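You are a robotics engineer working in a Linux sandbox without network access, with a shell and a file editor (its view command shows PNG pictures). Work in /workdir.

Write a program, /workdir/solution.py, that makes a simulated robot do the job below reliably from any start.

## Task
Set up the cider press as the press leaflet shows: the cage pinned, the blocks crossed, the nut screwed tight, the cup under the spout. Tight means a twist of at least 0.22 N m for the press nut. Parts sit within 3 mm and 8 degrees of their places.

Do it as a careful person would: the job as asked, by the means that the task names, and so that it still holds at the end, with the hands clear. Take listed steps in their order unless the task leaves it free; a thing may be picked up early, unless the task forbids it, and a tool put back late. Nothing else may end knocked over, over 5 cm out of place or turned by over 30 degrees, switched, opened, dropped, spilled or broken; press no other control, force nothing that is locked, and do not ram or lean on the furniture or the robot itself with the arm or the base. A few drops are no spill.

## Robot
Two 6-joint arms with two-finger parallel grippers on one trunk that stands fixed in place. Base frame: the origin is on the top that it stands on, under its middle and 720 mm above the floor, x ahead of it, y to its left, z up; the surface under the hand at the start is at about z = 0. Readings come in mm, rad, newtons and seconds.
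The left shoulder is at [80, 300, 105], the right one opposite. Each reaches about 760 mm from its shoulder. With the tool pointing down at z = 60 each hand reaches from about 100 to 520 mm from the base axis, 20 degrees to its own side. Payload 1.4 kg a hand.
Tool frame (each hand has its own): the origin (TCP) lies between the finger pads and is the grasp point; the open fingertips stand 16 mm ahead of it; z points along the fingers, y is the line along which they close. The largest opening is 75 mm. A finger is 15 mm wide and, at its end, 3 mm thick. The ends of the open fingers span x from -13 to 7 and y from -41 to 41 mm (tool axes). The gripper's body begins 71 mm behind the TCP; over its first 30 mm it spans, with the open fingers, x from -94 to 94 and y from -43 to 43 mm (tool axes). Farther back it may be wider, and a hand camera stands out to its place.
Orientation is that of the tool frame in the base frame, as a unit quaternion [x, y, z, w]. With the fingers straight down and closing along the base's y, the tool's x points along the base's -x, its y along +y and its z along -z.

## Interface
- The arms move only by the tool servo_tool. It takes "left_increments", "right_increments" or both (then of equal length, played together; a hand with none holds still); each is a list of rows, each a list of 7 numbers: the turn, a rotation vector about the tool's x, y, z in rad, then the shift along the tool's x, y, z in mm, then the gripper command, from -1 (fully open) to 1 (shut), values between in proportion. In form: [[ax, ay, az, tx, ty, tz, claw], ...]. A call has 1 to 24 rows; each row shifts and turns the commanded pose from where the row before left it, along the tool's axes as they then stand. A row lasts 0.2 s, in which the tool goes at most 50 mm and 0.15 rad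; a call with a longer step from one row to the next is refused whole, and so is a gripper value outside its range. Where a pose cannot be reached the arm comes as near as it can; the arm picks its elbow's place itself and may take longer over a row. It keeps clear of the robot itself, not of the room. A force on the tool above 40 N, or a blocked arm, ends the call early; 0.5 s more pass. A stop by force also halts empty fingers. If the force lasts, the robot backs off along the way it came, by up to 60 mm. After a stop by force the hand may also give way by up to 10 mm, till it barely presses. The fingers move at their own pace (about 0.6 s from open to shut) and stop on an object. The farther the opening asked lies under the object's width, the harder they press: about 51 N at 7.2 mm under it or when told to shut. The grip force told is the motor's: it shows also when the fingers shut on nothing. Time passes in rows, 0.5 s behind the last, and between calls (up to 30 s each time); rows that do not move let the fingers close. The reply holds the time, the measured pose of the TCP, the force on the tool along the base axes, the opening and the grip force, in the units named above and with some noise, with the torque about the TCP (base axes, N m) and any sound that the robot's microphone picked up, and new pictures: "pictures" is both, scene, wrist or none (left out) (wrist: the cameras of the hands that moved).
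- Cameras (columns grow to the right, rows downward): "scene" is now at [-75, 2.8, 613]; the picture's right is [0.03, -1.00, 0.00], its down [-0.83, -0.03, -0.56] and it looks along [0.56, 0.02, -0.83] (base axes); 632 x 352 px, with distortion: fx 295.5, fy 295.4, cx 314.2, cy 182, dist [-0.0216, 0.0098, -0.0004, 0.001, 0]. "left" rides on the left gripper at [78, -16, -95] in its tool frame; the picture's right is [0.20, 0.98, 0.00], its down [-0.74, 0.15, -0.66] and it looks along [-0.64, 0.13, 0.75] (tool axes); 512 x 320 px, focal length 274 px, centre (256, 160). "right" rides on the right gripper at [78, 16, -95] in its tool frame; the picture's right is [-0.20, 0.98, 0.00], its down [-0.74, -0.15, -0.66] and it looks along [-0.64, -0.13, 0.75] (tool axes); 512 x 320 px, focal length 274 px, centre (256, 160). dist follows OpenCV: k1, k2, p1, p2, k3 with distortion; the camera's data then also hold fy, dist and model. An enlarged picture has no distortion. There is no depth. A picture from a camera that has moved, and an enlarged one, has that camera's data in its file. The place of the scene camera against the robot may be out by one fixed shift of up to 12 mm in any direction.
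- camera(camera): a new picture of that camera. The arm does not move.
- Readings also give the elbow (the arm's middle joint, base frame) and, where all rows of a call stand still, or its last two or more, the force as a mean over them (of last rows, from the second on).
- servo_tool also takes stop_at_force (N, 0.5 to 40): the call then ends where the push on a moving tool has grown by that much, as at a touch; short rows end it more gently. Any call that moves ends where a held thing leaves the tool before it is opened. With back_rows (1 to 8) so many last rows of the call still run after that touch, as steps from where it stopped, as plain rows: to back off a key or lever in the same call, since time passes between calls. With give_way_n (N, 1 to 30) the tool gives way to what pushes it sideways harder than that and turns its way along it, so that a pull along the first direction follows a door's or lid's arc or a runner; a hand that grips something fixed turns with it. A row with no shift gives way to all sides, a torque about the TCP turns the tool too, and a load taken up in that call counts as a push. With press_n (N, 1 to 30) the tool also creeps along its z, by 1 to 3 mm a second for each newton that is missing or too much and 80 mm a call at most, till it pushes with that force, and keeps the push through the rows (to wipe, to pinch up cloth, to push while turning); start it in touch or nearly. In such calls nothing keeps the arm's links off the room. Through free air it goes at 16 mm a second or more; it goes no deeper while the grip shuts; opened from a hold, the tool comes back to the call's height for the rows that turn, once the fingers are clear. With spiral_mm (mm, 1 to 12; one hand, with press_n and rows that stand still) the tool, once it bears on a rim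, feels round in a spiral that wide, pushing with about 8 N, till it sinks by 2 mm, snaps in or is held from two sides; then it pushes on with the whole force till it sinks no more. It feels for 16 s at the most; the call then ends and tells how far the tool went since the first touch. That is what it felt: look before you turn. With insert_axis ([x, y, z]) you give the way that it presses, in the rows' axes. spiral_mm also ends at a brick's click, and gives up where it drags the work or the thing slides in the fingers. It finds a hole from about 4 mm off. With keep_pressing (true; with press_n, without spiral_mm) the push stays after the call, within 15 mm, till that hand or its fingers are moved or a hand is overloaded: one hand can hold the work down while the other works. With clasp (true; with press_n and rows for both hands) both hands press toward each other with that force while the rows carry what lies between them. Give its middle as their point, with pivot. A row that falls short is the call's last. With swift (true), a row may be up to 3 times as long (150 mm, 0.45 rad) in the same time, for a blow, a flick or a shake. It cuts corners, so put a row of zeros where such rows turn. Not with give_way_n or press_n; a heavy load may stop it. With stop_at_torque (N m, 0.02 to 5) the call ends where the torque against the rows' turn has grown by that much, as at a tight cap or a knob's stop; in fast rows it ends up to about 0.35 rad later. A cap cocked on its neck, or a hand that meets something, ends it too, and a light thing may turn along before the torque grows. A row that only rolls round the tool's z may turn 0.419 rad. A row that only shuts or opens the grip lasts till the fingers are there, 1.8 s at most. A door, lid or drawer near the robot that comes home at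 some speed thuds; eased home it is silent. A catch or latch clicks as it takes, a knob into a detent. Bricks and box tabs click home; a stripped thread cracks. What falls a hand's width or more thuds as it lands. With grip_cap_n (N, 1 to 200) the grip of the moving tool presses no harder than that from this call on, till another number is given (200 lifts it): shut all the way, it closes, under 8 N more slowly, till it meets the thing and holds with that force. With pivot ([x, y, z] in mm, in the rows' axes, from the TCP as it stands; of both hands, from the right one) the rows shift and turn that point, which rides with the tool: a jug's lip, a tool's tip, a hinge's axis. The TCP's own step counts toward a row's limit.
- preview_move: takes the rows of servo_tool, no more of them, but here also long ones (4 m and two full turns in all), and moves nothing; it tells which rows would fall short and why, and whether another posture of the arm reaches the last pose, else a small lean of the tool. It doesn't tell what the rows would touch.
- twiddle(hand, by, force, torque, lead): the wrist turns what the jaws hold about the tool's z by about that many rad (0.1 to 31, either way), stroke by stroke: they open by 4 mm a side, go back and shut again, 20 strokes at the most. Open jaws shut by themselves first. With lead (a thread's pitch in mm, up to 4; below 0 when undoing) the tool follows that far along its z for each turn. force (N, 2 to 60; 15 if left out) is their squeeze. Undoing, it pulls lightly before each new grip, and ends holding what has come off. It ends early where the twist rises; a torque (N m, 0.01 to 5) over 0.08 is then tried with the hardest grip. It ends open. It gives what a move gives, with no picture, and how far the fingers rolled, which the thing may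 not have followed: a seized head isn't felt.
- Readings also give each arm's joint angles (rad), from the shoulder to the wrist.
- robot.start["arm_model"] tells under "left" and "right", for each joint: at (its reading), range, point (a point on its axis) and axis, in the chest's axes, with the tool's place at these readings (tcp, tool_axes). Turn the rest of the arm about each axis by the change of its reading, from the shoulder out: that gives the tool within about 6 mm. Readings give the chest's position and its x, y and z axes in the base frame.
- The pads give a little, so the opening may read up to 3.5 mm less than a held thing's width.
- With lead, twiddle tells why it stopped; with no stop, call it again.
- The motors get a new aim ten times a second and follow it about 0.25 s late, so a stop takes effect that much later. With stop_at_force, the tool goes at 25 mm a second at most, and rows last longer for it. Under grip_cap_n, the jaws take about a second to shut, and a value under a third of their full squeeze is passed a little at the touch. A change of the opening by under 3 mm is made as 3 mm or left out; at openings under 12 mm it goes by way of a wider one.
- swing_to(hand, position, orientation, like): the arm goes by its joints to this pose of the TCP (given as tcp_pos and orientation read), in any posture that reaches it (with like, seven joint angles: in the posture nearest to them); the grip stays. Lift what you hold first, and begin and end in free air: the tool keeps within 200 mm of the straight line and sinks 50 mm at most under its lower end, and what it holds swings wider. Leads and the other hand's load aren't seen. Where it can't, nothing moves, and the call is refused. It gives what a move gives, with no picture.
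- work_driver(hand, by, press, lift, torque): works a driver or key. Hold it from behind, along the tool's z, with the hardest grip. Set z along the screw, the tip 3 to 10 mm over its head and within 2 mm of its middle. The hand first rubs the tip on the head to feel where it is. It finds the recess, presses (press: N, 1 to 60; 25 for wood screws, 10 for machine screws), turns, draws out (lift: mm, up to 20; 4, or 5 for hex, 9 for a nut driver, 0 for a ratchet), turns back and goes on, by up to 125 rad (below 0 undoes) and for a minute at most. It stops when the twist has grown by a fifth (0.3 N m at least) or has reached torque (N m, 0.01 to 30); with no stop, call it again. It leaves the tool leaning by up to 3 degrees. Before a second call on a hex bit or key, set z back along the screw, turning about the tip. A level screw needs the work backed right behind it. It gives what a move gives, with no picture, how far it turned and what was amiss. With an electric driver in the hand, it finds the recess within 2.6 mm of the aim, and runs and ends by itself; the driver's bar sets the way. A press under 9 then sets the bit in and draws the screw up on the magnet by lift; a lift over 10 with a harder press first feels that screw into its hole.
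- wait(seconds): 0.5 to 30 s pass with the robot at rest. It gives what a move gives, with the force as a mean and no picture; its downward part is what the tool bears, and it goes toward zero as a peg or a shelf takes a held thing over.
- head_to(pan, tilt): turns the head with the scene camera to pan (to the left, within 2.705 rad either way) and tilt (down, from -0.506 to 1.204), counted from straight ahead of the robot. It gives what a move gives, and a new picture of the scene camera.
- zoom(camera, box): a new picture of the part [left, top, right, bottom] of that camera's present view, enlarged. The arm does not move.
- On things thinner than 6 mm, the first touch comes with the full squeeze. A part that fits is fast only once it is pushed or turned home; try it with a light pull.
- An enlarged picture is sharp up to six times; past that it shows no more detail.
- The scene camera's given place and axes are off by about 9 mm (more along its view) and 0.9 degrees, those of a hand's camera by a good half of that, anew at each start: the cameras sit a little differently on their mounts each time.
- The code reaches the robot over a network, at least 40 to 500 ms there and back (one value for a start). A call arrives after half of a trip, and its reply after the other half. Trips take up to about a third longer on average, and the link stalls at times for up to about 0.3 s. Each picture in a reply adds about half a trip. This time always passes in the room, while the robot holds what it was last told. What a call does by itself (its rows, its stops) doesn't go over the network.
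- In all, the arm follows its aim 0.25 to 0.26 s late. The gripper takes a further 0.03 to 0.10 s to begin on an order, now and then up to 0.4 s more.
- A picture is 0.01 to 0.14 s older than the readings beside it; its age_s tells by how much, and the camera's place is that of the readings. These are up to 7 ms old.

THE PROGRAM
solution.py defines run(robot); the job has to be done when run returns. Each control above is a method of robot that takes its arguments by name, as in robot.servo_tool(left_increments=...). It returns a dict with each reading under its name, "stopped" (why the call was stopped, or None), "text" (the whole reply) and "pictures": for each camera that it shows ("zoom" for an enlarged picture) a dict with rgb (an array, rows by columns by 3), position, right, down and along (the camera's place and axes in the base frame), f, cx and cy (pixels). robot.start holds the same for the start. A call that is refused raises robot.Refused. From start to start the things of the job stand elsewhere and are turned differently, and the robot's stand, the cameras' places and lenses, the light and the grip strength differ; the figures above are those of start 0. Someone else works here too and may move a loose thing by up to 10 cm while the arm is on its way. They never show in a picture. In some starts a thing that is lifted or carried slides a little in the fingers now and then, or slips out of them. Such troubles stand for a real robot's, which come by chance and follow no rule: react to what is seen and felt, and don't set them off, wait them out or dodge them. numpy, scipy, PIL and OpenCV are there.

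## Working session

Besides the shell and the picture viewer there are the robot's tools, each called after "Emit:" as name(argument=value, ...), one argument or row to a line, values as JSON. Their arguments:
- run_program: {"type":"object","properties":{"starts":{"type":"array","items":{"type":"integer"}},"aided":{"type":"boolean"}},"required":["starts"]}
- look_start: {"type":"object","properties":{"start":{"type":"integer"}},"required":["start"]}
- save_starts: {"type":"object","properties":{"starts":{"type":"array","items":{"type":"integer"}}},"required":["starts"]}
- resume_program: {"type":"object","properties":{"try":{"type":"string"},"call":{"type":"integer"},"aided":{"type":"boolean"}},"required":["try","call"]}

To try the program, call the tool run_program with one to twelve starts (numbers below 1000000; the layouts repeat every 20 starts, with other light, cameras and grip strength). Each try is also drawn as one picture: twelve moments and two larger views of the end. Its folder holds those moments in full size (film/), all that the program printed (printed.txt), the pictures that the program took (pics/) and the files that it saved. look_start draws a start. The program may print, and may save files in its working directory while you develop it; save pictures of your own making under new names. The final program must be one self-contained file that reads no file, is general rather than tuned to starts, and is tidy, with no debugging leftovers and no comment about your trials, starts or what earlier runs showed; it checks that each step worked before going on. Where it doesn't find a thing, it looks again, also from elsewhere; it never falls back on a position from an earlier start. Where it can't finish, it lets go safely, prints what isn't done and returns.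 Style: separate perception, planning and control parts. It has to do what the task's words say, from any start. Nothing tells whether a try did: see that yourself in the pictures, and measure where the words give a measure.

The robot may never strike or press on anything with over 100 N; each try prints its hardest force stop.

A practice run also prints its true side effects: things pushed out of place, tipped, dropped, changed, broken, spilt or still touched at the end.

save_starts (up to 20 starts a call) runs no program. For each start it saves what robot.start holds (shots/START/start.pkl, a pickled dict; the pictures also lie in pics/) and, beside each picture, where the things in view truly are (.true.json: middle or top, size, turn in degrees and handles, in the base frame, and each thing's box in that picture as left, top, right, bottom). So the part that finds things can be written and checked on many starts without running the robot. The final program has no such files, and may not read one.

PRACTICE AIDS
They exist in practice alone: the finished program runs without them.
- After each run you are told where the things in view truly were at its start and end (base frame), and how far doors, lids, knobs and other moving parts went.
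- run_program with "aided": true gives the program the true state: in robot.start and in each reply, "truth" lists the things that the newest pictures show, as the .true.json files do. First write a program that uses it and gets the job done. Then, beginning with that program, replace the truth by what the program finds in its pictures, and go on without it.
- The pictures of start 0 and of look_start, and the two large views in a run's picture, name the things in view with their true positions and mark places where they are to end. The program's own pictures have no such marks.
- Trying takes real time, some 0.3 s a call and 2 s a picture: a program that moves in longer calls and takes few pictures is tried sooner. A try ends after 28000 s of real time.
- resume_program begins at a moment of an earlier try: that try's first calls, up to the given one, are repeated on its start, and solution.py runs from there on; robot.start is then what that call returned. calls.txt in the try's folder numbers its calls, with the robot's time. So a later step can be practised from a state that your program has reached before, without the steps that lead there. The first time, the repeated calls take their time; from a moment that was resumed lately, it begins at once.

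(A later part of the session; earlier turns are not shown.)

```bash
cd /workdir; cat src/j_job.py
```

```text
# ======================================================================================
# The job
# ======================================================================================

MOST_TRIES, MOST_TROUBLES, MOST_NUT_MOVES = 7, 16, 24


class Job:
    def __init__(self, robot):
        self.world = World(robot.start)
        self.watcher, self.planner, self.arms = Watcher(robot, self.world), Planner(self.world), Arms(robot, self.world)
        self.skills = Skills(self.world, self.watcher, self.planner, self.arms)
        self.steps, self.tight = leaflet_steps(), False

    # ---- finding things

    def begin(self):
        """Finds the things with the head; then each hand's camera looks at them, which ties the arms to the head."""
        world, watcher = self.world, self.watcher
        for hand in SIDE:
            watcher.calibrate(Picture(self.arms.readings["pictures"][hand], hand))
        self.skills.unfold()
        watcher.aim_head()
        watcher.survey()
        for hand in SIDE:
            own = [world.centre(t) for t in world.of_kind(*PARTS) if (world.centre(t)[1] > 0) == (hand == "left")]
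            views = [(np.median(own, axis=0), 370)] if own else []
            for point, distance in views + [(world.centre(press), 330) for press in world.of_kind(PRESS)]:
                picture = self.skills.look_from(hand, point, distance)
                if picture:
                    watcher.calibrate(picture)
                    watcher.observe(picture, most=10)
        self.look_round(PRESS, *PARTS)

    def look_round(self, *kinds):
        """While things of these kinds are missing, the hands look wherever the head does not see."""
        watcher, tried = self.watcher, []
        while set(kinds) & set(watcher.missing()) and len(tried) < 12:
            spots = np.array([p for p in watcher.unseen if all(norm(p - other) > 90 for other in tried)])
            if not len(spots):
                return
            point = spots[(np.linalg.norm(spots[:, None] - spots, axis=-1) < 110).sum(1).argmax()]
            tried.append(point)
            if picture := self.skills.look_from("left" if point[1] > 0 else "right", point):
                watcher.observe(picture)
                watcher.search(picture, (point[:2] - 150, point[:2] + 150))

    def look_for(self, kind):
        """Looks for things of a kind on the table, and also on the press if one has fallen."""
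        self.skills.park()
        self.watcher.survey()
        for press in self.world.of_kind(PRESS) if kind in self.watcher.fallen and kind in self.watcher.missing() else ():
            self.watcher.search_fall(self.world.centre(press))
        self.look_round(kind)

    def look_again(self, kind):
        """Looks for the things of a kind, doubting those that did not show very well, and at each loose one from near by."""
        for thing in self.loose(kind):
            thing.doubted = thing.evidence < SURE_FIND
        self.look_for(kind)
        for thing in self.loose(kind):
            centre = self.world.centre(thing)
            if picture := self.skills.look_from("left" if centre[1] > 0 else "right", centre, 280):
                self.watcher.observe(picture, [thing])

    def review(self):
        """With the arms out of the way, looks closely at the press and at all that is in place."""
        world, press = self.world, self.press()
        self.skills.park()
        if cup := self.occupant(self.steps[-1]):
            world.loosen(cup, 2.0)
            self.watcher.zoom_on(world.centre(cup) + [20, 0, 0], 60, [press, cup])
        self.watcher.zoom_on(apply(world.pose(press), [-30, 0, 110]), 130, [press, *filter(None, map(self.occupant, self.steps))])
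        for step in self.steps:
            thing = self.occupant(step)
            if thing and not thing.seated and step.kind not in (PIN, NUT):
                off, lean = abs(self.height(thing) - step.place[2, 3]), tilt(world.pose(thing))
                if off < 2.8 and lean < 0.05 or (step.kind is CUP and off < 6 and lean < 0.1):
                    world.seat(thing, press, step.place[2, 3])

    # ---- what is where

    def press(self):
        if not self.world.of_kind(PRESS):
            raise Trouble("the press is not found")
        return self.world.of_kind(PRESS)[0]

    def height(self, thing):
        return (inv(self.world.pose(self.press())) @ self.world.pose(thing))[2, 3]

    def goal(self, step):
        """A part's place. The second half goes by the first. A pin goes by the eyes; once in them it draws the cage along."""
        world, T = self.world, self.world.pose(self.press()) @ step.place
        if step.kind is HIGH_HALF and (low := self.occupant(self.steps[0])):
            return pose([*(0.7 * world.pose(low) + 0.3 * T)[:2, 3], T[2, 3]], rz(heading(world.pose(low)) + np.pi))
        if step.kind is PIN and all(halves := self.halves()) and all(norm((world.pose(p) - T)[:3, 3]) > 13 for p in world.of_kind(PIN)):
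            eyes = [apply(world.pose(half), [side * step.place[0, 3], 0, 56]) for half, side in zip(halves, (1, -1))]
            return pose([*(0.35 * eyes[0] + 0.65 * eyes[1])[:2], T[2, 3]], T[:3, :3])
        return T

    def occupant(self, step):
        """The thing that is at a step's place, well or badly; None if there is none."""
        goal = self.world.pose(self.press()) @ step.place
        for thing in self.world.of_kind(step.kind):
            sideways, upward, angle = step.misfit(self.world.pose(thing), goal)
            if not (thing.lost or thing.hand) and sideways < 16 and -14 < upward < 32 and angle < 0.6:
                return thing

    def halves(self):
        return [self.occupant(step) for step in self.steps if step.kind in HALVES]

    def loose(self, kind):
        placed = [self.occupant(step) for step in self.steps if step.kind is kind]
        return [thing for thing in self.world.of_kind(kind) if not thing.lost and thing not in placed]

    def in_place(self, step):
        """Tells whether a step is done. A part that has just been put down is held to closer limits than the task's."""
        thing = self.occupant(step)
        if not thing or step.kind is NUT:
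            return bool(thing) and self.tight and abs(self.height(thing) - NUT_SEAT) < 3
        sideways, upward, angle = step.misfit(self.world.pose(thing), self.goal(step))
        share = 0.95 if step.kind in GUIDED or self.covers(step) else np.clip(0.45 + 0.15 * step.tries, 0.8 * step.passed, 0.95)
        fits = sideways < (5 if step.kind in GUIDED else 3 * share) and abs(upward) < 3 + 2 * step.passed and angle < 0.14 * share
        step.passed |= fits
        return fits

    def covers(self, step):
        """The steps whose parts lie on top of this one's, the highest first."""
        return [other for other in reversed(self.steps) if other.lies_on(step) and self.occupant(other)]

    def locked(self, step):
        """The pins hold the cage, and the nut holds the stack."""
        holders = [s for s in self.steps if s.kind is (PIN if step.kind in HALVES else NUT if step.kind in STACKED else None)]
        return bool(holders) and all(map(self.occupant, holders))

    def next_step(self):
        """The first step that is not done. A part that lies about right is left so once its tries are spent."""
        for step in self.steps:
            if not (self.in_place(step) or self.locked(step) or (step.tries == MOST_TRIES and self.occupant(step))):
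                return step

    def way(self, step):
        """The shifts by which a part comes to its place. A lid has to pass both the spindle and the cage."""
        goal, aside = self.goal(step), np.zeros(3)
        if step.kind is LID and all(halves := self.halves()):
            aside[:2] = 0.5 * np.mean([(self.world.pose(half) - goal)[:2, 3] for half in halves], axis=0)
        return step.way @ goal[:3, :3].T + aside

    def landmarks(self, step):
        """The press, and the parts that a step's part has to fit between."""
        kinds = HALVES + (LID,) if step.kind is LID else HALVES if step.kind in HALVES + (PIN,) else ()
        return [self.press(), *filter(None, (self.occupant(s) for s in self.steps if s.kind in kinds and s is not step))]

    def site(self, step, thing, way=None, turned=None):
        return Site(self.planner, thing, lambda: self.goal(step), self.way(step) if way is None else way, RELEASE_ROOM,
                    turned or step.spins, self.landmarks(step))

    # ---- doing a step

    def plan(self, step):
        """The best way to bring a part to a step's place. One that lies on the press comes first."""
        world, planner, there = self.world, self.planner, self.occupant(step)
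        picks = [planner.pick_site(there, self.way(step))] if there else map(planner.pick_site, self.loose(step.kind))
        axis, plans = world.pose(self.press())[:2, 3], [planner.bringing(pick, self.site(step, pick.thing)) for pick in picks]
        return min(filter(None, plans), default=None,
                   key=lambda plan: plan.cost - 10 * (norm(world.centre(plan.thing)[:2] - axis) < 105))

    def pull_near(self, kind):
        for thing in self.loose(kind) if kind is not PIN else ():
            if how := self.planner.drag(thing):
                return self.skills.drag(thing, *how)

    def dare_more(self, _):
        self.planner.least_room = SCANT_ROOM

    def make_room(self):
        """Parts that lie so near the press that it would bar the hand once it is built up are moved away first."""
        world, planner, press = self.world, self.planner, self.world.pose(self.press())
        for kind, step in {step.kind: step for step in self.steps[2:]}.items():
            ahead = [s.kind.shape.solids.at(press @ s.place) for s in self.steps[:self.steps.index(step)]]
            for thing in self.loose(kind):
                if norm((world.centre(thing) - press[:3, 3])[:2]) < 290 and not planner.taking(planner.pick_site(thing, ahead=ahead), 3.5):
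                    if plan := planner.transfer(planner.pick_site(thing), self.site(step, thing), ahead):
                        self.skills.take(plan)
                        self.skills.put(planner.spot_site(thing, plan.spot, RELEASE_ROOM), surely=False)

    def bring(self, step):
        """Takes a part, anew from a spot on the table if no one grip will do, and puts it in its place."""
        skills = self.skills
        for _ in range(5):
            self.planner.least_room = USUAL_ROOM
            plan = self.plan(step)
            for remedy in (self.look_again, self.pull_near, self.dare_more, self.pull_near):
                if not plan:
                    remedy(step.kind)
                    plan = self.plan(step)
            if not plan:
                raise Trouble(f"no {step.kind.name} is found within reach")
            skills.take(plan)
            if plan.spot is None:
                return skills.put(self.site(step, plan.thing))
            skills.put(self.planner.spot_site(plan.thing, plan.spot, RELEASE_ROOM), surely=False)
            if tilt(plan.spot) > 0.1:
                plan.thing.fallen = True
                self.recover()
        raise Trouble(f"no grip on the {step.kind.name} suits its place")

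    def take_up(self, thing, way):
        plan = self.planner.taking(self.planner.pick_site(thing, way))
        if not plan:
            raise Trouble(f"the fingers cannot get at the {thing.kind.name}")
        self.skills.take(plan)

    def adjust(self, step, thing):
        """Lifts a part a little and puts it right."""
        self.take_up(thing, [3 * UP])
        return self.skills.put(self.site(step, thing, [3 * UP], [step.nearest_spin(self.world.pose(thing), self.goal(step))]))

    def screw(self, step, nut):
        """Runs the nut down till about a turn is left, and does the rest in a grip, which does not push the press."""
        def turns_left():
            return (min(self.height(nut), THREAD_START - PITCH * nut.turns) - NUT_SEAT) / PITCH

        self.watcher.find_turn(nut, [self.watcher.scene_picture(self.world.centre(nut), 65)])
        for _ in range(MOST_NUT_MOVES):
            if turns_left() > 1.5:
                self.skills.stir(nut, 2 * np.pi * min(turns_left() - 0.85, 3.0), self.landmarks(step))
            elif self.skills.stroke(nut, self.landmarks(step)):
                self.tight = True
                return
        raise Trouble("the nut does not seat")

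    def do(self, step):
        thing = self.occupant(step)
        sideways, upward, angle = step.misfit(self.world.pose(thing), self.goal(step)) if thing else (np.inf,) * 3
        if step.kind is NUT and thing and (thing.turns or (sideways < 3 and upward < 3 and angle < 0.12)):
            return self.screw(step, thing)
        for other in self.covers(step):
            if cover := self.occupant(other):
                other.passed = False
                self.take_up(cover, self.way(other))
                self.skills.set_down(cover)
        near = sideways < 8 and abs(upward) < 3 and step.kind not in (PIN, NUT)
        if not (self.adjust(step, thing) if near else self.bring(step)):
            raise Trouble(f"{step.name} does not show in its place")

    def recover(self):
        """Gets the hands free and clear, and looks at everything anew."""
        world, skills, watcher = self.world, self.skills, self.watcher
        for hand in SIDE:
            skills.withdraw(hand)
            if self.arms.load[hand]:
                skills.set_down(self.arms.load[hand])
        skills.park()
        world.jolt(1.0, 0.02)
        for thing in [thing for thing in world.things if thing.fallen]:
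            world.things.remove(thing)
            watcher.fallen.add(thing.kind)
            watcher.search_fall(world.centre(thing))
        watcher.survey()

    def advance(self):
        """Does the first step that is not done. Tells whether there is more to do."""
        if not self.world.of_kind(PRESS):
            self.look_for(PRESS)
        self.review()
        step = self.next_step()
        if not step or step.tries == MOST_TRIES:
            return False
        if step is self.steps[0]:
            self.make_room()
        unsure = any(thing.evidence < GOOD_FIND for thing in self.loose(step.kind))
        if step.tries in ((1, 3, 5) if unsure else (2, 4)) and not self.occupant(step):
            self.look_again(step.kind)
        step.tries, step.passed = step.tries + 1, False
        self.do(step)
        return True

    def leave(self):
        """Lets go of whatever is still held, as low as the hand gets, and takes the hands clear."""
        for hand in SIDE:
            if self.arms.load[hand]:
                thing = self.arms.load[hand]
                drop = apply(self.world.pose(thing), thing.shape.hull)[:, 2].min()
                self.arms.glide(hand, [shifted(self.world.tool(hand), -drop * UP)], SLOW, stop_at_force=8)
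                self.arms.release(hand, self.arms.width[hand] + PICK_ROOM)
                self.skills.withdraw(hand)
        self.skills.park()

    def report(self):
        found = self.world.of_kind(PRESS)
        left = [step.name for step in self.steps if not (found and self.in_place(step))]
        print("Not done: " + ", ".join(left) + "." if left else "The press is set up.")

    def run(self):
        action, troubles = self.begin, 0
        while action and troubles < MOST_TROUBLES:
            try:
                action = None if action() is False else self.advance
            except Trouble as trouble:
                print(f"Trouble: {trouble}.")
                action, troubles = self.recover, troubles + 1
        try:
            self.leave()
        except Trouble as trouble:
            print(f"Trouble: {trouble}.")
        self.report()


def run(robot):
    Job(robot).run()
```

```bash
cd /workdir; cat src/g_plan.py | head -330
```

```text
# ======================================================================================
# Planning: grips, places and routes
# ======================================================================================

PARK = np.array([0.0, -0.55, 1.65, 0.65, np.pi / 2, 0.0])
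PICK_ROOM, RELEASE_ROOM = 16, 6  # how much wider than the thing the fingers open
USUAL_ROOM, SCANT_ROOM = -1.0, -3.0  # the least free room, less the solids' slack
USUAL_LEAN, RIGHTING_LEAN, ANY_LEAN = 48, 66, 156  # of a grip, in degrees; the last two serve for what does not stand level
LEAST_DIP = 0.38  # the sine of the angle by which the fingers point down
FACE_HOLDS = {NUT: ((0, 8, 12.75), 25.5), LID: ((0, 54, 5.55), 11.1)}  # one pad on the top and one under the foot
HUB, STIR_RADIUS, FINGERTIP = 31, 32.0, np.array([1.3, 0.0, TIP])
HOLED, TIP_DIP = (PLATE, WASHER), 7.0  # a fingertip that slides a thing goes so much lower than where it sets in
POINTING_TURNS = (0, 0.3, -0.3, 0.6, -0.6, 0.9, -0.9, 1.2, -1.2)


class Trouble(Exception):
    """A step did not go as planned."""


def room_solids():
    """The table top and the shelves beside it."""
    s = Shape()
    s.brick((-300, 900), (-900, 900), (-200, 0), slack=-2.5)
    s.brick((-300, 900), (-900, -650), (0, 900))
    return Solids.joined([s.finish().solids, STAND])


ROOM = room_solids()


def turns(count):
    return [pose(R=rz(2 * np.pi * n / count)) for n in range(count)]


def spins(kind):
    """The turns after which a thing is the same for the hand."""
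    return turns(kind.folds or 24)


def upright(T):
    return tilt(T) < 0.8


class Grip:
    """A way to hold a thing: the tool's pose in the thing's frame, and the width between the pads."""

    def __init__(self, tool, width, cost=0.0):
        self.tool, self.width, self.cost = tool, width, cost

    def opening(self, room):
        return min(round(self.width + room), 75)


def holds(kind):
    """Where the pads may take a thing: (point, heading of the fingers' flat side, width, cost)."""
    if kind in HALVES:
        return [((70.26 * math.cos(a), 70.26 * math.sin(a), 85 - depth), a + side, 10, 0.7 * (a - np.pi / 2) ** 2 + 3 / depth)
                for a in np.radians(np.arange(10, 180, 20)) for side in (np.pi / 2, -np.pi / 2) for depth in (8, 11)]
    if kind is LID:
        return [((0, KNOB_Y, 21.5), heading(T), 15, 0) for T in turns(48)]
    if kind is BLOCK:
        return [((x, 0, z), 0, 22, (x / 45) ** 2 + z / 30) for x in range(-36, 37, 6) for z in (13, 16.5)]
    if kind is PLATE:
        return [((x, 0, 6.5), 0, 48, (x / 30) ** 2) for x in (0, 10, -10, 20, -20, 30, -30, 38, -38)]
    if kind is NUT:
        return ([((0, 0, 15), yaw, HUB, yaw ** 2) for yaw in (0, 0.25, -0.25, 0.5)]
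                + [((x, 0, 16), 0, 9.6, 1.0) for x in (31, -31)])
    height, width = {PIN: (62, 17), WASHER: (5.5, 35), CUP: (27, 56)}[kind]
    return [((0, 0, height), 0, width, 0)]


@functools.lru_cache(None)
def grips(kind, most):
    """The grips on a kind of thing that lean by at most so many degrees."""
    found, leans = [], np.radians(np.arange(-most, most + 1, 3 if kind is LID else 6))
    for ((x, y, z), yaw, width, cost), lean in itertools.product(holds(kind), leans):
        under_pad = 5.7 * abs(math.sin(lean)) + 4 * math.cos(lean)
        tool = tool_pose([x, y, max(z, under_pad + 1.2)], yaw, lean) @ pose(-PAD)
        if gripper_solids("left", width + 1).at(tool).gap_to(kind.shape.solids, 2) > -1.6:
            found.append(Grip(tool, width, cost + (lean - 0.1) ** 2))
    if kind in HALVES and most == ANY_LEAN:
        found += [Grip(pose([0, 0, 85], ry(np.pi)) @ grip.tool, grip.width, grip.cost + 0.3) for grip in found]
    if kind in FACE_HOLDS and most == ANY_LEAN:
        point, width = FACE_HOLDS[kind]
        found += [Grip(pose(point, rx(-np.pi / 2)) @ tool_pose([0, 0, 0], yaw, lean) @ pose(-PAD), width, lean ** 2)
                  for yaw in (0, np.pi) for lean in np.radians(np.arange(-48, 49, 8))]
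    return found


def swung(q, angle):
    """The posture with the whole arm swung up about the shoulder."""
    return np.maximum(q - [0, angle, 0, 0, 0, 0], np.minimum(JOINT_LOW + 0.6, q))


def raised(hand, q, height):
    """The posture with the pads straight above where they are. Higher up, the tool has to lean outward for that."""
    frames = link_frames(hand, q)
    pads, across = frames[-1] @ pose(PAD), frames[0][:3, 1]
    for lean, room in ((0, 0.15), (height / 800, 0.1), (height / 400, 0.03)):
        higher = inverse(hand, pose(pads[:3, 3] + height * UP, rot(-across * lean) @ pads[:3, :3]) @ pose(-PAD))
        if joint_room(higher) > min(room, joint_room(q) - 0.02):
            return higher
    return swung(q, height / 350)


def near_pose(T, grip):
    """From here the open hand goes straight to a grip on a thing at this pose."""
    tool, away = T @ grip.tool, 1.2 * UP - np.sign(grip.tool[2, 2]) * T[:3, 2]
    return shifted(tool, 24 * unit(away - (away @ tool[:3, 1]) * tool[:3, 1]))


def posture_cost(q):
    room = joint_room(q)
    if room < 0.01 or abs(q[4] - np.pi / 2) > 1.1:
        return np.inf
    return (12 * max(0.25 - room, 0) ** 2 + 350 * max(0.11 - room, 0) ** 2
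            + 0.15 * (q[4] - np.pi / 2) ** 2 + 0.03 * q[5] ** 2 + 0.6 * max(1.1 - q[2], 0) + 4 * max(q[0] - 1.4, 0))


def own_room(hand, q, front):
    """The free room between an arm's links and the solids that ride with its tool."""
    frames = link_frames(hand, q)
    links, front = [link.at(F) for link, F in zip(LINKS[:3], frames)], front.at(frames[-1])
    return min(front.gap_to(link, 20) + spare for link, spare in zip(links, (1, 10, -2)))


def pointing(hand, point, turn, lean):
    """The tool's pose with the shut fingers' tip at a point, leaning away from the shoulder but for a turn."""
    return tool_pose(point, math.atan2(point[1] - 300 * SIDE[hand], point[0] - 60) + turn, lean) @ pose(-FINGERTIP)


def stirring(nut, R, angle):
    """The tool's pose with the shut fingers' tip on the circle of the nut's wings, just under them."""
    return pose(nut[:3, 3] + rz(angle) @ [STIR_RADIUS, 0, 10] - R @ FINGERTIP, R)


class Site:
    """Where a thing is taken up or put down.

    goal: gives its pose there, by the latest estimate; spins: the turns of that pose that do as well;
    way: the shifts by which it comes or goes, the farthest first; room: how much wider than it the fingers open;
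    landmarks: the things that the goal goes by; ahead: solids that will be in the way by the time it is used.
    """

    def __init__(self, planner, thing, goal, way, room, turned=None, landmarks=(), ahead=()):
        self.thing, self.goal, self.way, self.room, self.landmarks = thing, goal, way, room, landmarks
        self.spins, self.planner = turned or spins(thing.kind), planner
        self.poses = [goal() @ spin for spin in self.spins]
        self.obstacles = {hand: Solids.joined([planner.obstacles(hand, [thing]), *ahead]) for hand in SIDE}
        self.reach, self.best = functools.lru_cache(None)(self.reach), functools.lru_cache(None)(self.best)

    def reach(self, hand, grip):
        """The poses that the arm reaches with this grip, as (cost, index), the cheapest first."""
        found = []
        for index, T in enumerate(self.poses):
            tool, cost = T @ grip.tool, 0.0
            if -tool[2, 2] > LEAST_DIP:
                for spot in (shifted(tool, self.way[0]), shifted(tool, 24 * UP), tool):
                    cost = max(cost, self.planner.effort(hand, spot)) if cost < np.inf else cost
                found.append((cost + self.planner.reluctance(hand, tool) if cost < np.inf else cost, index))
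        return sorted(f for f in found if f[0] < np.inf)

    def bound(self, hand, grip):
        return min(self.reach(hand, grip), default=[np.inf])[0]

    def clearance(self, hand, grip, T):
        tool, near, own = T @ grip.tool, near_pose(T, grip), self.thing.shape.solids.at(T)
        wide, least = grip.opening(self.room), 8.0
        checks = [(tool, wide, 0)] + [(shifted(tool, shift), round(grip.width), 0) for shift in self.way]
        for spot, gap, wanted in checks + [(near, wide, 2)]:
            q = inverse(hand, spot)
            least = min(least, -9 if q is None else self.planner.clearance(hand, q, gap, self.obstacles[hand], most=14) - wanted)
            if least < -4:
                return least
        if least > 1.5 and self.planner.hover_pose(hand, near, wide, self.obstacles[hand]) is near:
            least = 1.5
        return min(least, *(gripper_solids(hand, wide).at(spot).gap_to(own, 8) + 1.5 for spot in (tool, near)))

    def opening(self, hand, grip, T):
        """How far the fingers can open here to let go."""
        for room in (PICK_ROOM, 11):
            fingers = gripper_solids(hand, grip.opening(room))
            if all(fingers.at(spot).gap_to(self.obstacles[hand], 4) > 2 for spot in (T @ grip.tool, near_pose(T, grip))):
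                return grip.opening(room)
        return grip.opening(RELEASE_ROOM)

    def hidden(self, hand, grip, T):
        """The share of the thing that the arm hides from the head on the way here."""
        T = shifted(T, self.way[min(1, len(self.way) - 1)])
        arm = [arm_solids(hand, inverse(hand, T @ grip.tool)), gripper_solids(hand, round(grip.width)).at(T @ grip.tool)]
        return Solids.joined(arm).hide(apply(T, self.thing.shape.skin[::4]), self.planner.world.head).mean()

    def best(self, hand, grip, least=None):
        """The cost and the index of the pose with which this grip does best here, with at least so much room."""
        best, least = (np.inf, None), least or self.planner.least_room
        for cost, index in self.reach(hand, grip):
            if cost >= best[0]:
                break
            room = self.clearance(hand, grip, self.poses[index])
            cost += 0.06 * max(5 - room, 0) ** 2 if room > least else np.inf
            if cost < best[0] and self.landmarks and self.thing.kind in (PLATE, WASHER, NUT, CUP):
                cost += 2 * max(self.hidden(hand, grip, self.poses[index]) - 0.5, 0)
            best = min(best, (cost, index), key=lambda b: b[0])
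        return best


def cheapest(sites, choices, limit=np.inf, count=1):
    """The few (cost, hand, grip) that do best at all these sites."""
    bounds = []
    for hand, grip in choices:
        bound = grip.cost
        for site in sites:
            bound += site.bound(hand, grip) if bound < limit else 0
        bounds.append((bound, hand, grip))
    found = []
    for bound, hand, grip in sorted(bounds, key=lambda b: b[0]):
        if bound >= (found[-1][0] if len(found) == count else limit):
            break
        cost = grip.cost
        for site in sites:
            cost += site.best(hand, grip)[0] if cost < limit else 0
        if cost < limit:
            found = sorted(found + [(cost, hand, grip)], key=lambda f: f[0])[:count]
    return found


class Transfer:
    """One hand takes a thing from a site; `spot` is where it puts it down to take it anew, if it has to."""

    def __init__(self, cost, hand, grip, pick, spot=None):
        self.cost, self.hand, self.grip, self.thing, self.spot = cost, hand, grip, pick.thing, spot
        self.spin, self.way = pick.spins[pick.best(hand, grip)[1]], pick.way


class Planner:
    REGRIP_COST = 1.6

    def __init__(self, world):
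        self.world, self.shunned, self.least_room = world, [], USUAL_ROOM

    def posture(self, hand, tool):
        """The joints' readings at a tool pose, as their ends go by those; None beyond the arm's length."""
        q = inverse(hand, tool)
        return None if q is None or q[2] < FOREARM_BEND + 0.25 else self.world.joints_to_read(hand, tool)

    def effort(self, hand, tool):
        return posture_cost(self.posture(hand, tool))

    def reluctance(self, hand, tool):
        """The extra cost of a tool pose like those at which something has gone wrong."""
        twists = [twist_between(T, tool) for other, T in self.shunned if other == hand and norm((T - tool)[:3, 3]) < 35]
        return sum(2.0 for twist in twists if norm(twist[3:]) < 0.25)

    def parked(self, hand):
        return abs(self.world.joints(hand) - PARK).max() < 0.12

    def obstacles(self, hand, apart=(), parked=True):
        """What an arm has to keep clear of. The other arm counts as parked, or else as it stands."""
        world, other = self.world, next(h for h in SIDE if h != hand)
        parts = [ROOM] + ([arm_solids(other, PARK)] if parked else [world.robot_solids([other])])
        for thing in world.things:
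            if thing not in apart and not thing.hand:
                solids = world.solids(thing)
                solids.slack = solids.slack - 2.5 * (thing.kind in BOARDS)
                parts.append(solids)
        return Solids.joined(parts)

    def clearance(self, hand, q, gap, obstacles, load=None, most=30.0):
        """The free room round an arm and its load, which is given in tool axes. The arm keeps clear of its own links by
        its readings, so room toward them goes by those, and counts fivefold."""
        frames = link_frames(hand, q)
        front = Solids.joined([gripper_solids(hand, gap), load]) if load else gripper_solids(hand, gap)
        links = Solids.joined([link.at(F) for link, F in zip(LINKS[1:], frames[1:])])
        own = own_room(hand, self.world.joints_to_read(hand, frames[-1]), front)
        return min(front.at(frames[-1]).gap_to(obstacles, most), links.gap_to(obstacles, most), max(own, 5 * own - 24))

    def passable(self, hand, tools, gap, obstacles, least=2.0):
        return all(self.effort(hand, T) < 1.5 and self.clearance(hand, inverse(hand, T), gap, obstacles, most=8) > least
                   for T in tools)

    def hover_pose(self, hand, near, gap, obstacles):
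        """A little way back from a near pose, where the hand's camera has a good view; that pose if there is no room."""
        q = inverse(hand, near)
        for T in () if q is None else (near @ pose([0, 0, -42]), forward(hand, raised(hand, q, 38)), near @ pose([0, 0, -20])):
            if joint_room(self.posture(hand, T)) > 0.04 and self.clearance(hand, inverse(hand, T), gap, obstacles, most=7) > 6:
                return T
        return near

    # ---- bringing things from place to place

    def lift(self, kind, T):
        """The shifts by which a thing leaves a place on the table or in a holder, the farthest first."""
        return [55 * T[:3, 2], 36 * T[:3, 2], 15 * T[:3, 2]] if kind is PIN and upright(T) else [30 * UP]

    def pick_site(self, thing, way=None, ahead=()):
        T = self.world.pose(thing)
        return Site(self, thing, lambda: T, self.lift(thing.kind, T) if way is None else way, PICK_ROOM, ahead=ahead)

    def spot_site(self, thing, spot, room=PICK_ROOM, ahead=()):
        return Site(self, thing, lambda: spot, self.lift(thing.kind, spot), room, ahead=ahead)

    def spots(self, thing, down=None):
        """Free and level places where a thing may be put down, upright or with another of its directions down: a few
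        for each heading. An upright pin needs a holder."""
        world, shape, lying = self.world, thing.shape, down is not None
        others = Solids.joined([STAND] + [world.solids(t) for t in world.things if t is not thing and t.kind not in BOARDS])
        if thing.kind is PIN and not lying:
            holders = [world.pose(board) @ pose([*at, BOARD_TOP]) for board in world.of_kind(CAGE_BOARD) for at in PIN_HOLDERS]
            yield from (T for T in holders if shape.solids.at(T).gap_to(others) > 5)
            return
        grid = np.array([[x, y, 0.0] for x in range(150, 500, 25) for y in range(-450, 451, 25)])
        stance = pose(R=facing_down(down) if lying else None)
        stance = shifted(stance, -apply(stance, shape.centre) * [1, 1, 0] - apply(stance, shape.hull)[:, 2].min() * UP)
        foot = shape.skin[apply(stance, shape.skin)[:, 2] < 5][::3]
        regions = ([290, 40, 0], 3), ([250, -330, 0], 5), (world.centre(thing) * [1, 1, 0], 6)
        room = 30 if lying else 15
        for turn in turns(12)[:12 if lying else 12 // (thing.kind.folds or 12)]:
            taken = []
            for middle, count in regions if len(world.of_kind(*BOARDS)) == 2 else regions[:1]:
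                for point in grid[np.argsort(np.linalg.norm(grid - middle, axis=1))[:200]]:
                    if len(taken) < count and all(norm(point - other) > 60 for other in taken):
                        T = shifted(turn @ stance, point)
                        if shape.solids.at(shifted(T, 5 * UP)).gap_to(others, room + 1) > room:
                            heights = np.array([world.ground(apply(T, foot) + 10 * spin[:3, 0]) for spin in turns(4)])
                            if np.ptp(heights) < 2.5:
                                taken.append(point)
                                yield shifted(T, heights.mean() * UP)
```

```bash
cd /workdir; cat src/g_plan.py | tail -n +331
```

```text
    def choices(self, thing):
        most = USUAL_LEAN if tilt(self.world.pose(thing)) < 0.35 else RIGHTING_LEAN
        return [(hand, grip) for hand in SIDE for grip in grips(thing.kind, most)]

    def taking(self, pick, limit=np.inf):
        """The best way just to take a thing; None if there is none."""
        return next((Transfer(*found, pick) for found in cheapest([pick], self.choices(pick.thing), limit)), None)

    def transfer(self, pick, place, ahead=()):
        """The best way to bring a thing to a site, with a stop on the table if need be; None if there is none.
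        If solids are ahead, it always stops, where they will leave it within reach."""
        thing, choices = pick.thing, self.choices(pick.thing)
        best = None if ahead else next((Transfer(*found, pick) for found in cheapest([place, pick], choices)), None)
        if best and (thing.kind is PIN or best.cost < self.REGRIP_COST + 1):
            return best
        firsts, seconds = ([found for hand in SIDE for found in cheapest([site], [c for c in choices if c[0] == hand], count=14)]
                           for site in (pick, place))
        for spot in self.spots(thing) if firsts and seconds else ():
            limit = (best.cost if best else np.inf) - self.REGRIP_COST
            site = self.spot_site(thing, spot, ahead=ahead)
            for later, _, _ in cheapest([site, place], [f[1:] for f in seconds], limit - min(f[0] for f in firsts)):
                for cost, hand, grip in cheapest([site, pick], [f[1:] for f in firsts], limit - later):
                    best = Transfer(cost + later + self.REGRIP_COST, hand, grip, pick, spot)
        return best

    def layings(self, pick, down):
        """Ways to take a fallen thing and to let it go with one of its directions down, as (cost, hand, grip, site)."""
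        thing, downs = pick.thing, np.array([spin[:3, :3] @ unit(down) for spin in pick.spins])
        usable = [grip for grip in grips(thing.kind, ANY_LEAN) if (downs @ grip.tool[:3, 2]).max() > LEAST_DIP]
        firsts = [found[1:] for hand in SIDE for found in cheapest([pick], [(hand, grip) for grip in usable], count=20)]
        for site in (self.spot_site(thing, spot) for spot in self.spots(thing, down)) if firsts else ():
            yield from ((*found, site) for found in cheapest([site, pick], firsts))

    def tipping(self, pick):
        """How to let a fallen thing go so that it tips toward upright; None if there is no way."""
        for down in pick.thing.kind.tips:
            found = sorted(self.layings(pick, down), key=lambda f: f[0]) if -down[2] > pick.goal()[2, 2] + 0.4 else ()
            for cost, hand, grip, site in found:
                return Transfer(cost + 2 * self.REGRIP_COST, hand, grip, pick, site.goal())

    def turning_round(self, pick, place):
        """How to lay a fallen thing down elsewhere so that a transfer suits it; None if there is no way."""
        found = [(cost + later[0], hand, grip, site) for cost, hand, grip, site in self.layings(pick, -pick.goal()[2, :3])
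                 for later in cheapest([site], self.choices(pick.thing))]
        return next((Transfer(cost + 2 * self.REGRIP_COST, hand, grip, pick, site.goal())
                     for cost, hand, grip, site in sorted(found, key=lambda f: f[0])[:20]
                     if self.transfer(site, place) or self.tipping(site)), None)

    def bringing(self, pick, place):
        """The first move of the best way to bring a thing to a site; None if there is none."""
        plan = self.transfer(pick, place)
        if upright(pick.goal()) or (plan and plan.cost < 6):
            return plan
        plans = [plan, self.tipping(pick)]
        return min(filter(None, plans), key=lambda p: p.cost) if any(plans) else self.turning_round(pick, place)

    def aside(self, thing, grip, preferred=()):
        """A site where a held thing can be put down; None if there is none."""
        sites = (self.spot_site(thing, spot, RELEASE_ROOM) for spot in itertools.chain(preferred, self.spots(thing)))
        return next((site for site in sites if site.best(thing.hand, grip)[0] < 4), None)

    # ---- sliding what no grip reaches

    def slid(self, thing, point, shift):
        """A thing's pose when it has come to rest after a fingertip has taken this point of it along the table."""
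        T, shape, turn = self.world.pose(thing), thing.shape, 0.0
        lever = (point - self.world.centre(thing)) * [1, 1, 0]
        for _ in range(8):
            turn += np.cross(rz(turn) @ lever, shift / 8)[2] / (lever @ lever + (0.55 * shape.levers[2]) ** 2)
        T = pose(point + shift - rz(turn) @ lever, rz(turn) @ (rz(heading(T)) if upright(T) else T[:3, :3])) @ pose(-shape.centre)
        skin = apply(T, shape.skin)
        return shifted(T, (np.median(self.world.ground(skin)) - skin[:, 2].min()) * UP)

    def contacts(self, thing):
        """Where a fingertip can take a thing along, in its hole or else at its side, as (point, direction)."""
        T, shape = self.world.pose(thing), thing.shape
        if thing.kind in HOLED and upright(T):
            return [(apply(T, 2 * shape.centre) - 3 * UP, turn[:3, 0]) for turn in turns(12)]
        corners = apply(T, shape.hull)
        corners = corners[ConvexHull(corners[:, :2]).vertices] * [1, 1, 0]
        sides = np.roll(corners, -1, 0) - corners
        k, share = spread_over(np.linalg.norm(sides, axis=1), 16)
        height = self.world.ground(apply(T, shape.skin)).max() + 4 + TIP_DIP
        return [(corner + height * UP, rz(turn) @ np.cross(UP, unit(side)))
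                for corner, side in zip(corners[k] + share[:, None] * sides[k], sides[k]) for turn in (0, 0.45, -0.45)]

    def slides(self, thing):
        """The free ways to slide a thing, as (point, shift, its pose after that), the handiest first."""
        world, T, shape = self.world, self.world.pose(thing), thing.shape
        floor, found = np.quantile(world.ground(apply(T, shape.skin)), 0.7), []
        others = Solids.joined([STAND] + [world.solids(t) for t in world.things if t is not thing and t.kind not in BOARDS])
        least = min(5, world.solids(thing).gap_to(others) - 1)
        bounds = np.maximum(abs(world.centre(thing)[:2] - [300, 0]) + 10, [300, 530])
        for (point, direction), length in itertools.product(self.contacts(thing), (20, 35, 55, 80, 110)):
            path = [self.slid(thing, point, share * length * direction) for share in (0.3, 0.6, 1)]
            grounds, end = [world.ground(apply(P, shape.skin)) for P in path[1:]], apply(path[-1], shape.centre)[:2]
            turn = abs(wrap(heading(path[-1] @ inv(self.slid(thing, point, 0 * direction)))))
            if turn < 0.9 and np.max(grounds) < floor + 4 and (abs(end - [300, 0]) < bounds).all():
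                if all(shape.solids.at(shifted(P, 2 * UP)).gap_to(others) > least for P in path):
                    cost = norm(end - [400, 20]) + 0.7 * length + 300 * (np.ptp(grounds[1]) > 2)
                    found.append((cost, point, length * direction, path[-1]))
        return [f[1:] for f in sorted(found, key=lambda f: f[0])]

    def pointers(self, thing, point, direction):
        """The hands and their poses with the shut fingers' tip ready to take a point of a thing along."""
        own = self.world.solids(thing)
        for lean, turn, hand in itertools.product((0.4, 0.55, 0.25, 0.7, 0, -0.3, -0.5, -0.65), POINTING_TURNS, SIDE):
            T = pointing(hand, point, turn, lean)
            starts = (shifted(T, -lead * direction) for lead in range(6, 40, 4))
            if self.effort(hand, T) < 3 and not (thing.kind in HOLED and upright(self.world.pose(thing))):
                T = next((S for S in starts if gripper_solids(hand, 0).at(shifted(S, -TIP_DIP * UP)).gap_to(own, 6) > 4), None)
            if T is not None and self.effort(hand, T) < 1.5:
                yield hand, T

    def drag(self, thing):
        """How a fingertip brings a thing that no grip reaches within reach: the hand, its pose, its shift and the thing's
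        pose after that. None if there is no way."""
        obstacles, slides = {hand: self.obstacles(hand, [thing]) for hand in SIDE}, self.slides(thing)

        @functools.lru_cache(None)
        def pointers(n):
            return sorted(self.pointers(thing, slides[n][0], unit(slides[n][1])), key=lambda found: self.reluctance(*found))

        @functools.lru_cache(None)
        def grip_cost(n):
            return min(cheapest([self.spot_site(thing, slides[n][2])], self.choices(thing), 4), default=[np.inf])[0]

        demands = (6, 1.2), (2, 2.5), (self.least_room, 4)
        for (least, limit), (n, (_, shift, after)) in itertools.product(demands, enumerate(slides)):
            for hand, T in pointers(n) if grip_cost(n) < limit else ():
                way = [shifted(T, s) for s in (0 * UP, 20 * UP, shift / 2, shift, shift + 20 * UP)]
                if self.passable(hand, way, 0, obstacles[hand], least):
                    return hand, T, shift, after

    # ---- turning the nut

    def stir(self, nut):
        """The hand and the tool's orientation with which a fingertip can go round the nut."""
        T, found = self.world.pose(nut), []
        for hand, turn, lean in itertools.product(SIDE, (0, 0.3, -0.3, 0.6, -0.6), (0.45, 0.55, 0.7)):
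            R = pointing(hand, T[:3, 3], turn, lean)[:3, :3]
            tools = [shifted(stirring(T, R, a), z * UP) for a in np.arange(8) * np.pi / 4 for z in (0, 30)]
            found.append((max(self.effort(hand, tool) for tool in tools) + 3 * lean + 0.3 * turn ** 2, hand, R, tools))
        for _, hand, R, tools in sorted(found, key=lambda f: f[0]):
            if self.passable(hand, tools, 0, self.obstacles(hand, [nut])):
                return hand, R
        raise Trouble("no finger can go round the nut")

    def stroke(self, nut):
        """How to take the nut by its hub so as to turn it farthest clockwise, and how far that is."""
        pick, step, found = self.pick_site(nut, [24 * UP]), 0.15, []
        for hand, grip in self.choices(nut):
            for cost, index in pick.reach(hand, grip) if grip.width == HUB else ():
                tools = (pick.poses[index] @ pose(R=rz(-step * n)) @ grip.tool for n in range(1, 23))
                easy = itertools.takewhile(lambda T: max(self.effort(hand, shifted(T, z * UP)) for z in (0, 28)) < 0.8, tools)
                found.append((cost + grip.cost + 0.8 * self.parked(hand), hand, grip, index, list(easy)))
        best = (np.inf, None, 0.0)
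        for cost, hand, grip, index, tools in sorted(found, key=lambda f: f[0] - 2 * step * len(f[4])):
            if cost - 2 * step * len(tools) < best[0] and pick.clearance(hand, grip, pick.poses[index]) > 1:
                free = list(itertools.takewhile(lambda T: self.passable(
                    hand, [T, shifted(T, 28 * UP)], grip.opening(PICK_ROOM), pick.obstacles[hand]), tools))
                if len(free) > 1 and cost - 2 * step * len(free) < best[0]:
                    best = (cost - 2 * step * len(free), (hand, grip, pick.spins[index]), step * len(free))
        if best[1] is None:
            raise Trouble("no grip can turn the nut")
        return (*best[1], best[2])

    # ---- moving through free air

    def route(self, hand, goal, load=None):
        """The postures by which an arm gets to a goal posture, each with its share of the wanted room."""
        world = self.world
        start, obstacles = world.joints(hand), self.obstacles(hand, parked=False)
        solids = load and load.shape.solids.at(world.filter.value[load])
        wanted, gap = 16 + 2 * min(world.doubt(hand), 15), round(world.gap[hand])

        @functools.lru_cache(None)
        def room(q):
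            return min(self.clearance(hand, np.array(q), gap, obstacles, solids, wanted), wrist_reach(q) / 2 - 20)

        least, best = min(room(tuple(start)), room(tuple(goal)), 6) - 2, (np.inf, None)
        vias = [[(height, raised(hand, q, height)) for height in (0, 30, 60, 100, 150, 220)]
                + [(40 + 400 * angle, swung(q, angle)) for angle in (0.2, 0.4, 0.7, 1.2)] for q in (start, goal)]
        for (a, first), (b, second) in sorted(itertools.product(*vias), key=lambda pair: pair[0][0] + pair[1][0]):
            corners, cost, chain = [start, first, second, goal], 0.06 * (a + b), []
            for A, B in zip(corners, corners[1:]):
                steps = math.ceil(norm((B - A) * [500, 500, 400, 250, 200, 110]) / 18 - 0.01)
                chain += [tuple(A + (B - A) * (n + 1) / steps) for n in range(steps)]
            for q in chain[2::4] + chain[::4] + chain[1::2]:
                if cost < best[0]:
                    cost += 14 * (1 - room(q) / wanted) ** 2 + 60 * (room(q) < least) if room(q) > min(least, 0) else np.inf
            best = min(best, (cost, chain), key=lambda c: c[0])
        if best[1] is None:
            raise Trouble("there is no free route")
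        return [(np.array(q), room(q) / wanted) for q in best[1]]

    def view(self, hand, point, distance=330.0):
        """A posture with room to spare from which the hand's camera sees a point; None if there is none."""
        obstacles, mount = self.obstacles(hand), self.world.filter.value[hand, "mount"]
        outward = math.atan2(point[1] - 300 * SIDE[hand], point[0] - 60)
        others = [self.world.solids(t) for t in self.world.things
                  if t.kind not in BOARDS and norm(self.world.centre(t) - point) > 60]
        blockers, found = Solids.joined(others + [STAND]), []
        for turn, lean, far in itertools.product((0, 0.5, -0.5, 1, -1, 1.6, -1.6), (0.15, 0.4, 0.65, -0.15), (1, 0.8, 1.25)):
            T = tool_pose([0, 0, 0], outward + turn, lean)
            T = shifted(T, point - apply(T @ mount, np.array([0, 0.2, 1]) * distance * far))
            if self.effort(hand, T) < 2 and not blockers.hide(np.array([point]), apply(T, mount[:3, 3]))[0]:
                found.append((self.effort(hand, T) + 0.2 * abs(turn) + lean ** 2 + abs(far - 1), tuple(inverse(hand, T))))
        wanted = 20 + 2 * min(self.world.doubt(hand), 15)
        postures = (np.array(q) for _, q in sorted(found))
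        return next((q for q in postures if self.clearance(hand, q, 75, obstacles, most=60) > wanted), None)


# ======================================================================================
# Planning: the leaflet's steps
# ======================================================================================

PIN_FOOT, LID_FOOT, LID_TOP, PLATE_TOP, NUT_SEAT = 84.4, 108.4, 119.55, 175.55, 185.7
THREAD_START, PITCH = 196.0, 1.75
CUP_OUT, BLOCK_OUT = 140.5, 32.0
STACKED = (LID, BLOCK, PLATE, WASHER)
GUIDED = (PIN, PLATE, WASHER, NUT)  # the eyes or the spindle keep these from shifting


class Step:
    """One part's place in the frame of the press, and the shifts (in the part's frame) by which it gets there."""

    def __init__(self, name, kind, at, yaw, way):
        self.name, self.kind, self.place, self.way = name, kind, pose(at, rz(yaw)), np.array(way, float)
        self.spins = turns(24) if kind is NUT else spins(kind)
        self.tries, self.passed = 0, False

    def lies_on(self, other):
        if other.kind in HALVES:
            return self.kind in (HIGH_HALF, PIN) and self is not other
        return self.kind in STACKED and other.kind in STACKED and self.place[2, 3] > other.place[2, 3]

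    def misfit(self, T, goal):
        """How far a part at this pose is from its goal: sideways, upward and in angle."""
        spin = self.nearest_spin(T, goal)
        points = [self.kind.shape.centre] + [(x, 0, 56) for x in (EYE_X, -EYE_X) if self.kind in HALVES]
        shifts = apply(T, points) - apply(goal @ spin, points)
        angle = norm(rotvec((inv(goal @ spin) @ T)[:3, :3])) if len(self.spins) < 3 else tilt(inv(goal) @ T)
        return np.linalg.norm(shifts[:, :2], axis=1).max(), shifts[0, 2], angle

    def nearest_spin(self, T, goal):
        return max(self.spins, key=lambda spin: np.trace(inv(goal @ spin) @ T))


def leaflet_steps():
    """The halves are aimed a little beyond their places, as they settle toward the arm when it lets go."""
    half_way, pin_way = [(0, 12, 78), (0, 12, 25), (0, 12, 4)], [(0, 0, 64), (0, 0, 43), (0, 0, 20), (0, 0, 5)]
    lid_way, block_way = np.array([(0, 17, 58), (0, 0.2, 34), (0, 0.5, 16), (0, 0.5, 5)]), [(0, 14, 45), (0, 0, 27), (0, 0, 4)]
    return [Step("the low-eyed cage half", LOW_HALF, (0, 0, FLOOR), 0, half_way + [(0.6, 0, 2.5)]),
            Step("the high-eyed cage half", HIGH_HALF, (0, 0, FLOOR), np.pi, half_way + [(-0.6, 0, 2.5)]),
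            Step("the far locking pin", PIN, (EYE_X, 0, PIN_FOOT), 0, pin_way),
            Step("the locking pin by the spout", PIN, (-EYE_X, 0, PIN_FOOT), 0, pin_way),
            Step("the far lid", LID, (0, 0, LID_FOOT), -np.pi / 2, lid_way),
            Step("the near lid", LID, (0, 0, LID_FOOT), np.pi / 2, lid_way + (0, 0.6, 0)),
            Step("the left lower block", BLOCK, (0, BLOCK_OUT, LID_TOP), 0, block_way),
            Step("the right lower block", BLOCK, (0, -BLOCK_OUT, LID_TOP), np.pi, block_way),
            Step("the far upper block", BLOCK, (BLOCK_OUT, 0, LID_TOP + 22), -np.pi / 2, block_way),
            Step("the near upper block", BLOCK, (-BLOCK_OUT, 0, LID_TOP + 22), np.pi / 2, block_way),
            Step("the thrust plate", PLATE, (0, 0, LID_TOP + 44), 0, [(0, 0, 64), (0, 0, 49), (0, 0, 28), (0, 0, 5)]),
            Step("the washer", WASHER, (0, 0, PLATE_TOP), 0, [(0, 0, 52), (0, 0, 37), (0, 0, 18), (0, 0, 4)]),
            Step("the press nut", NUT, (0, 0, THREAD_START + 0.7), 0, [(0, 0, 30), (0, 0, 15.5), (0, 0, 6)]),
            Step("the cup", CUP, (-CUP_OUT, 0, 0), 0, [(-28, 0, 70), (-28, 0, 3), (0, 0, 3)])]
```

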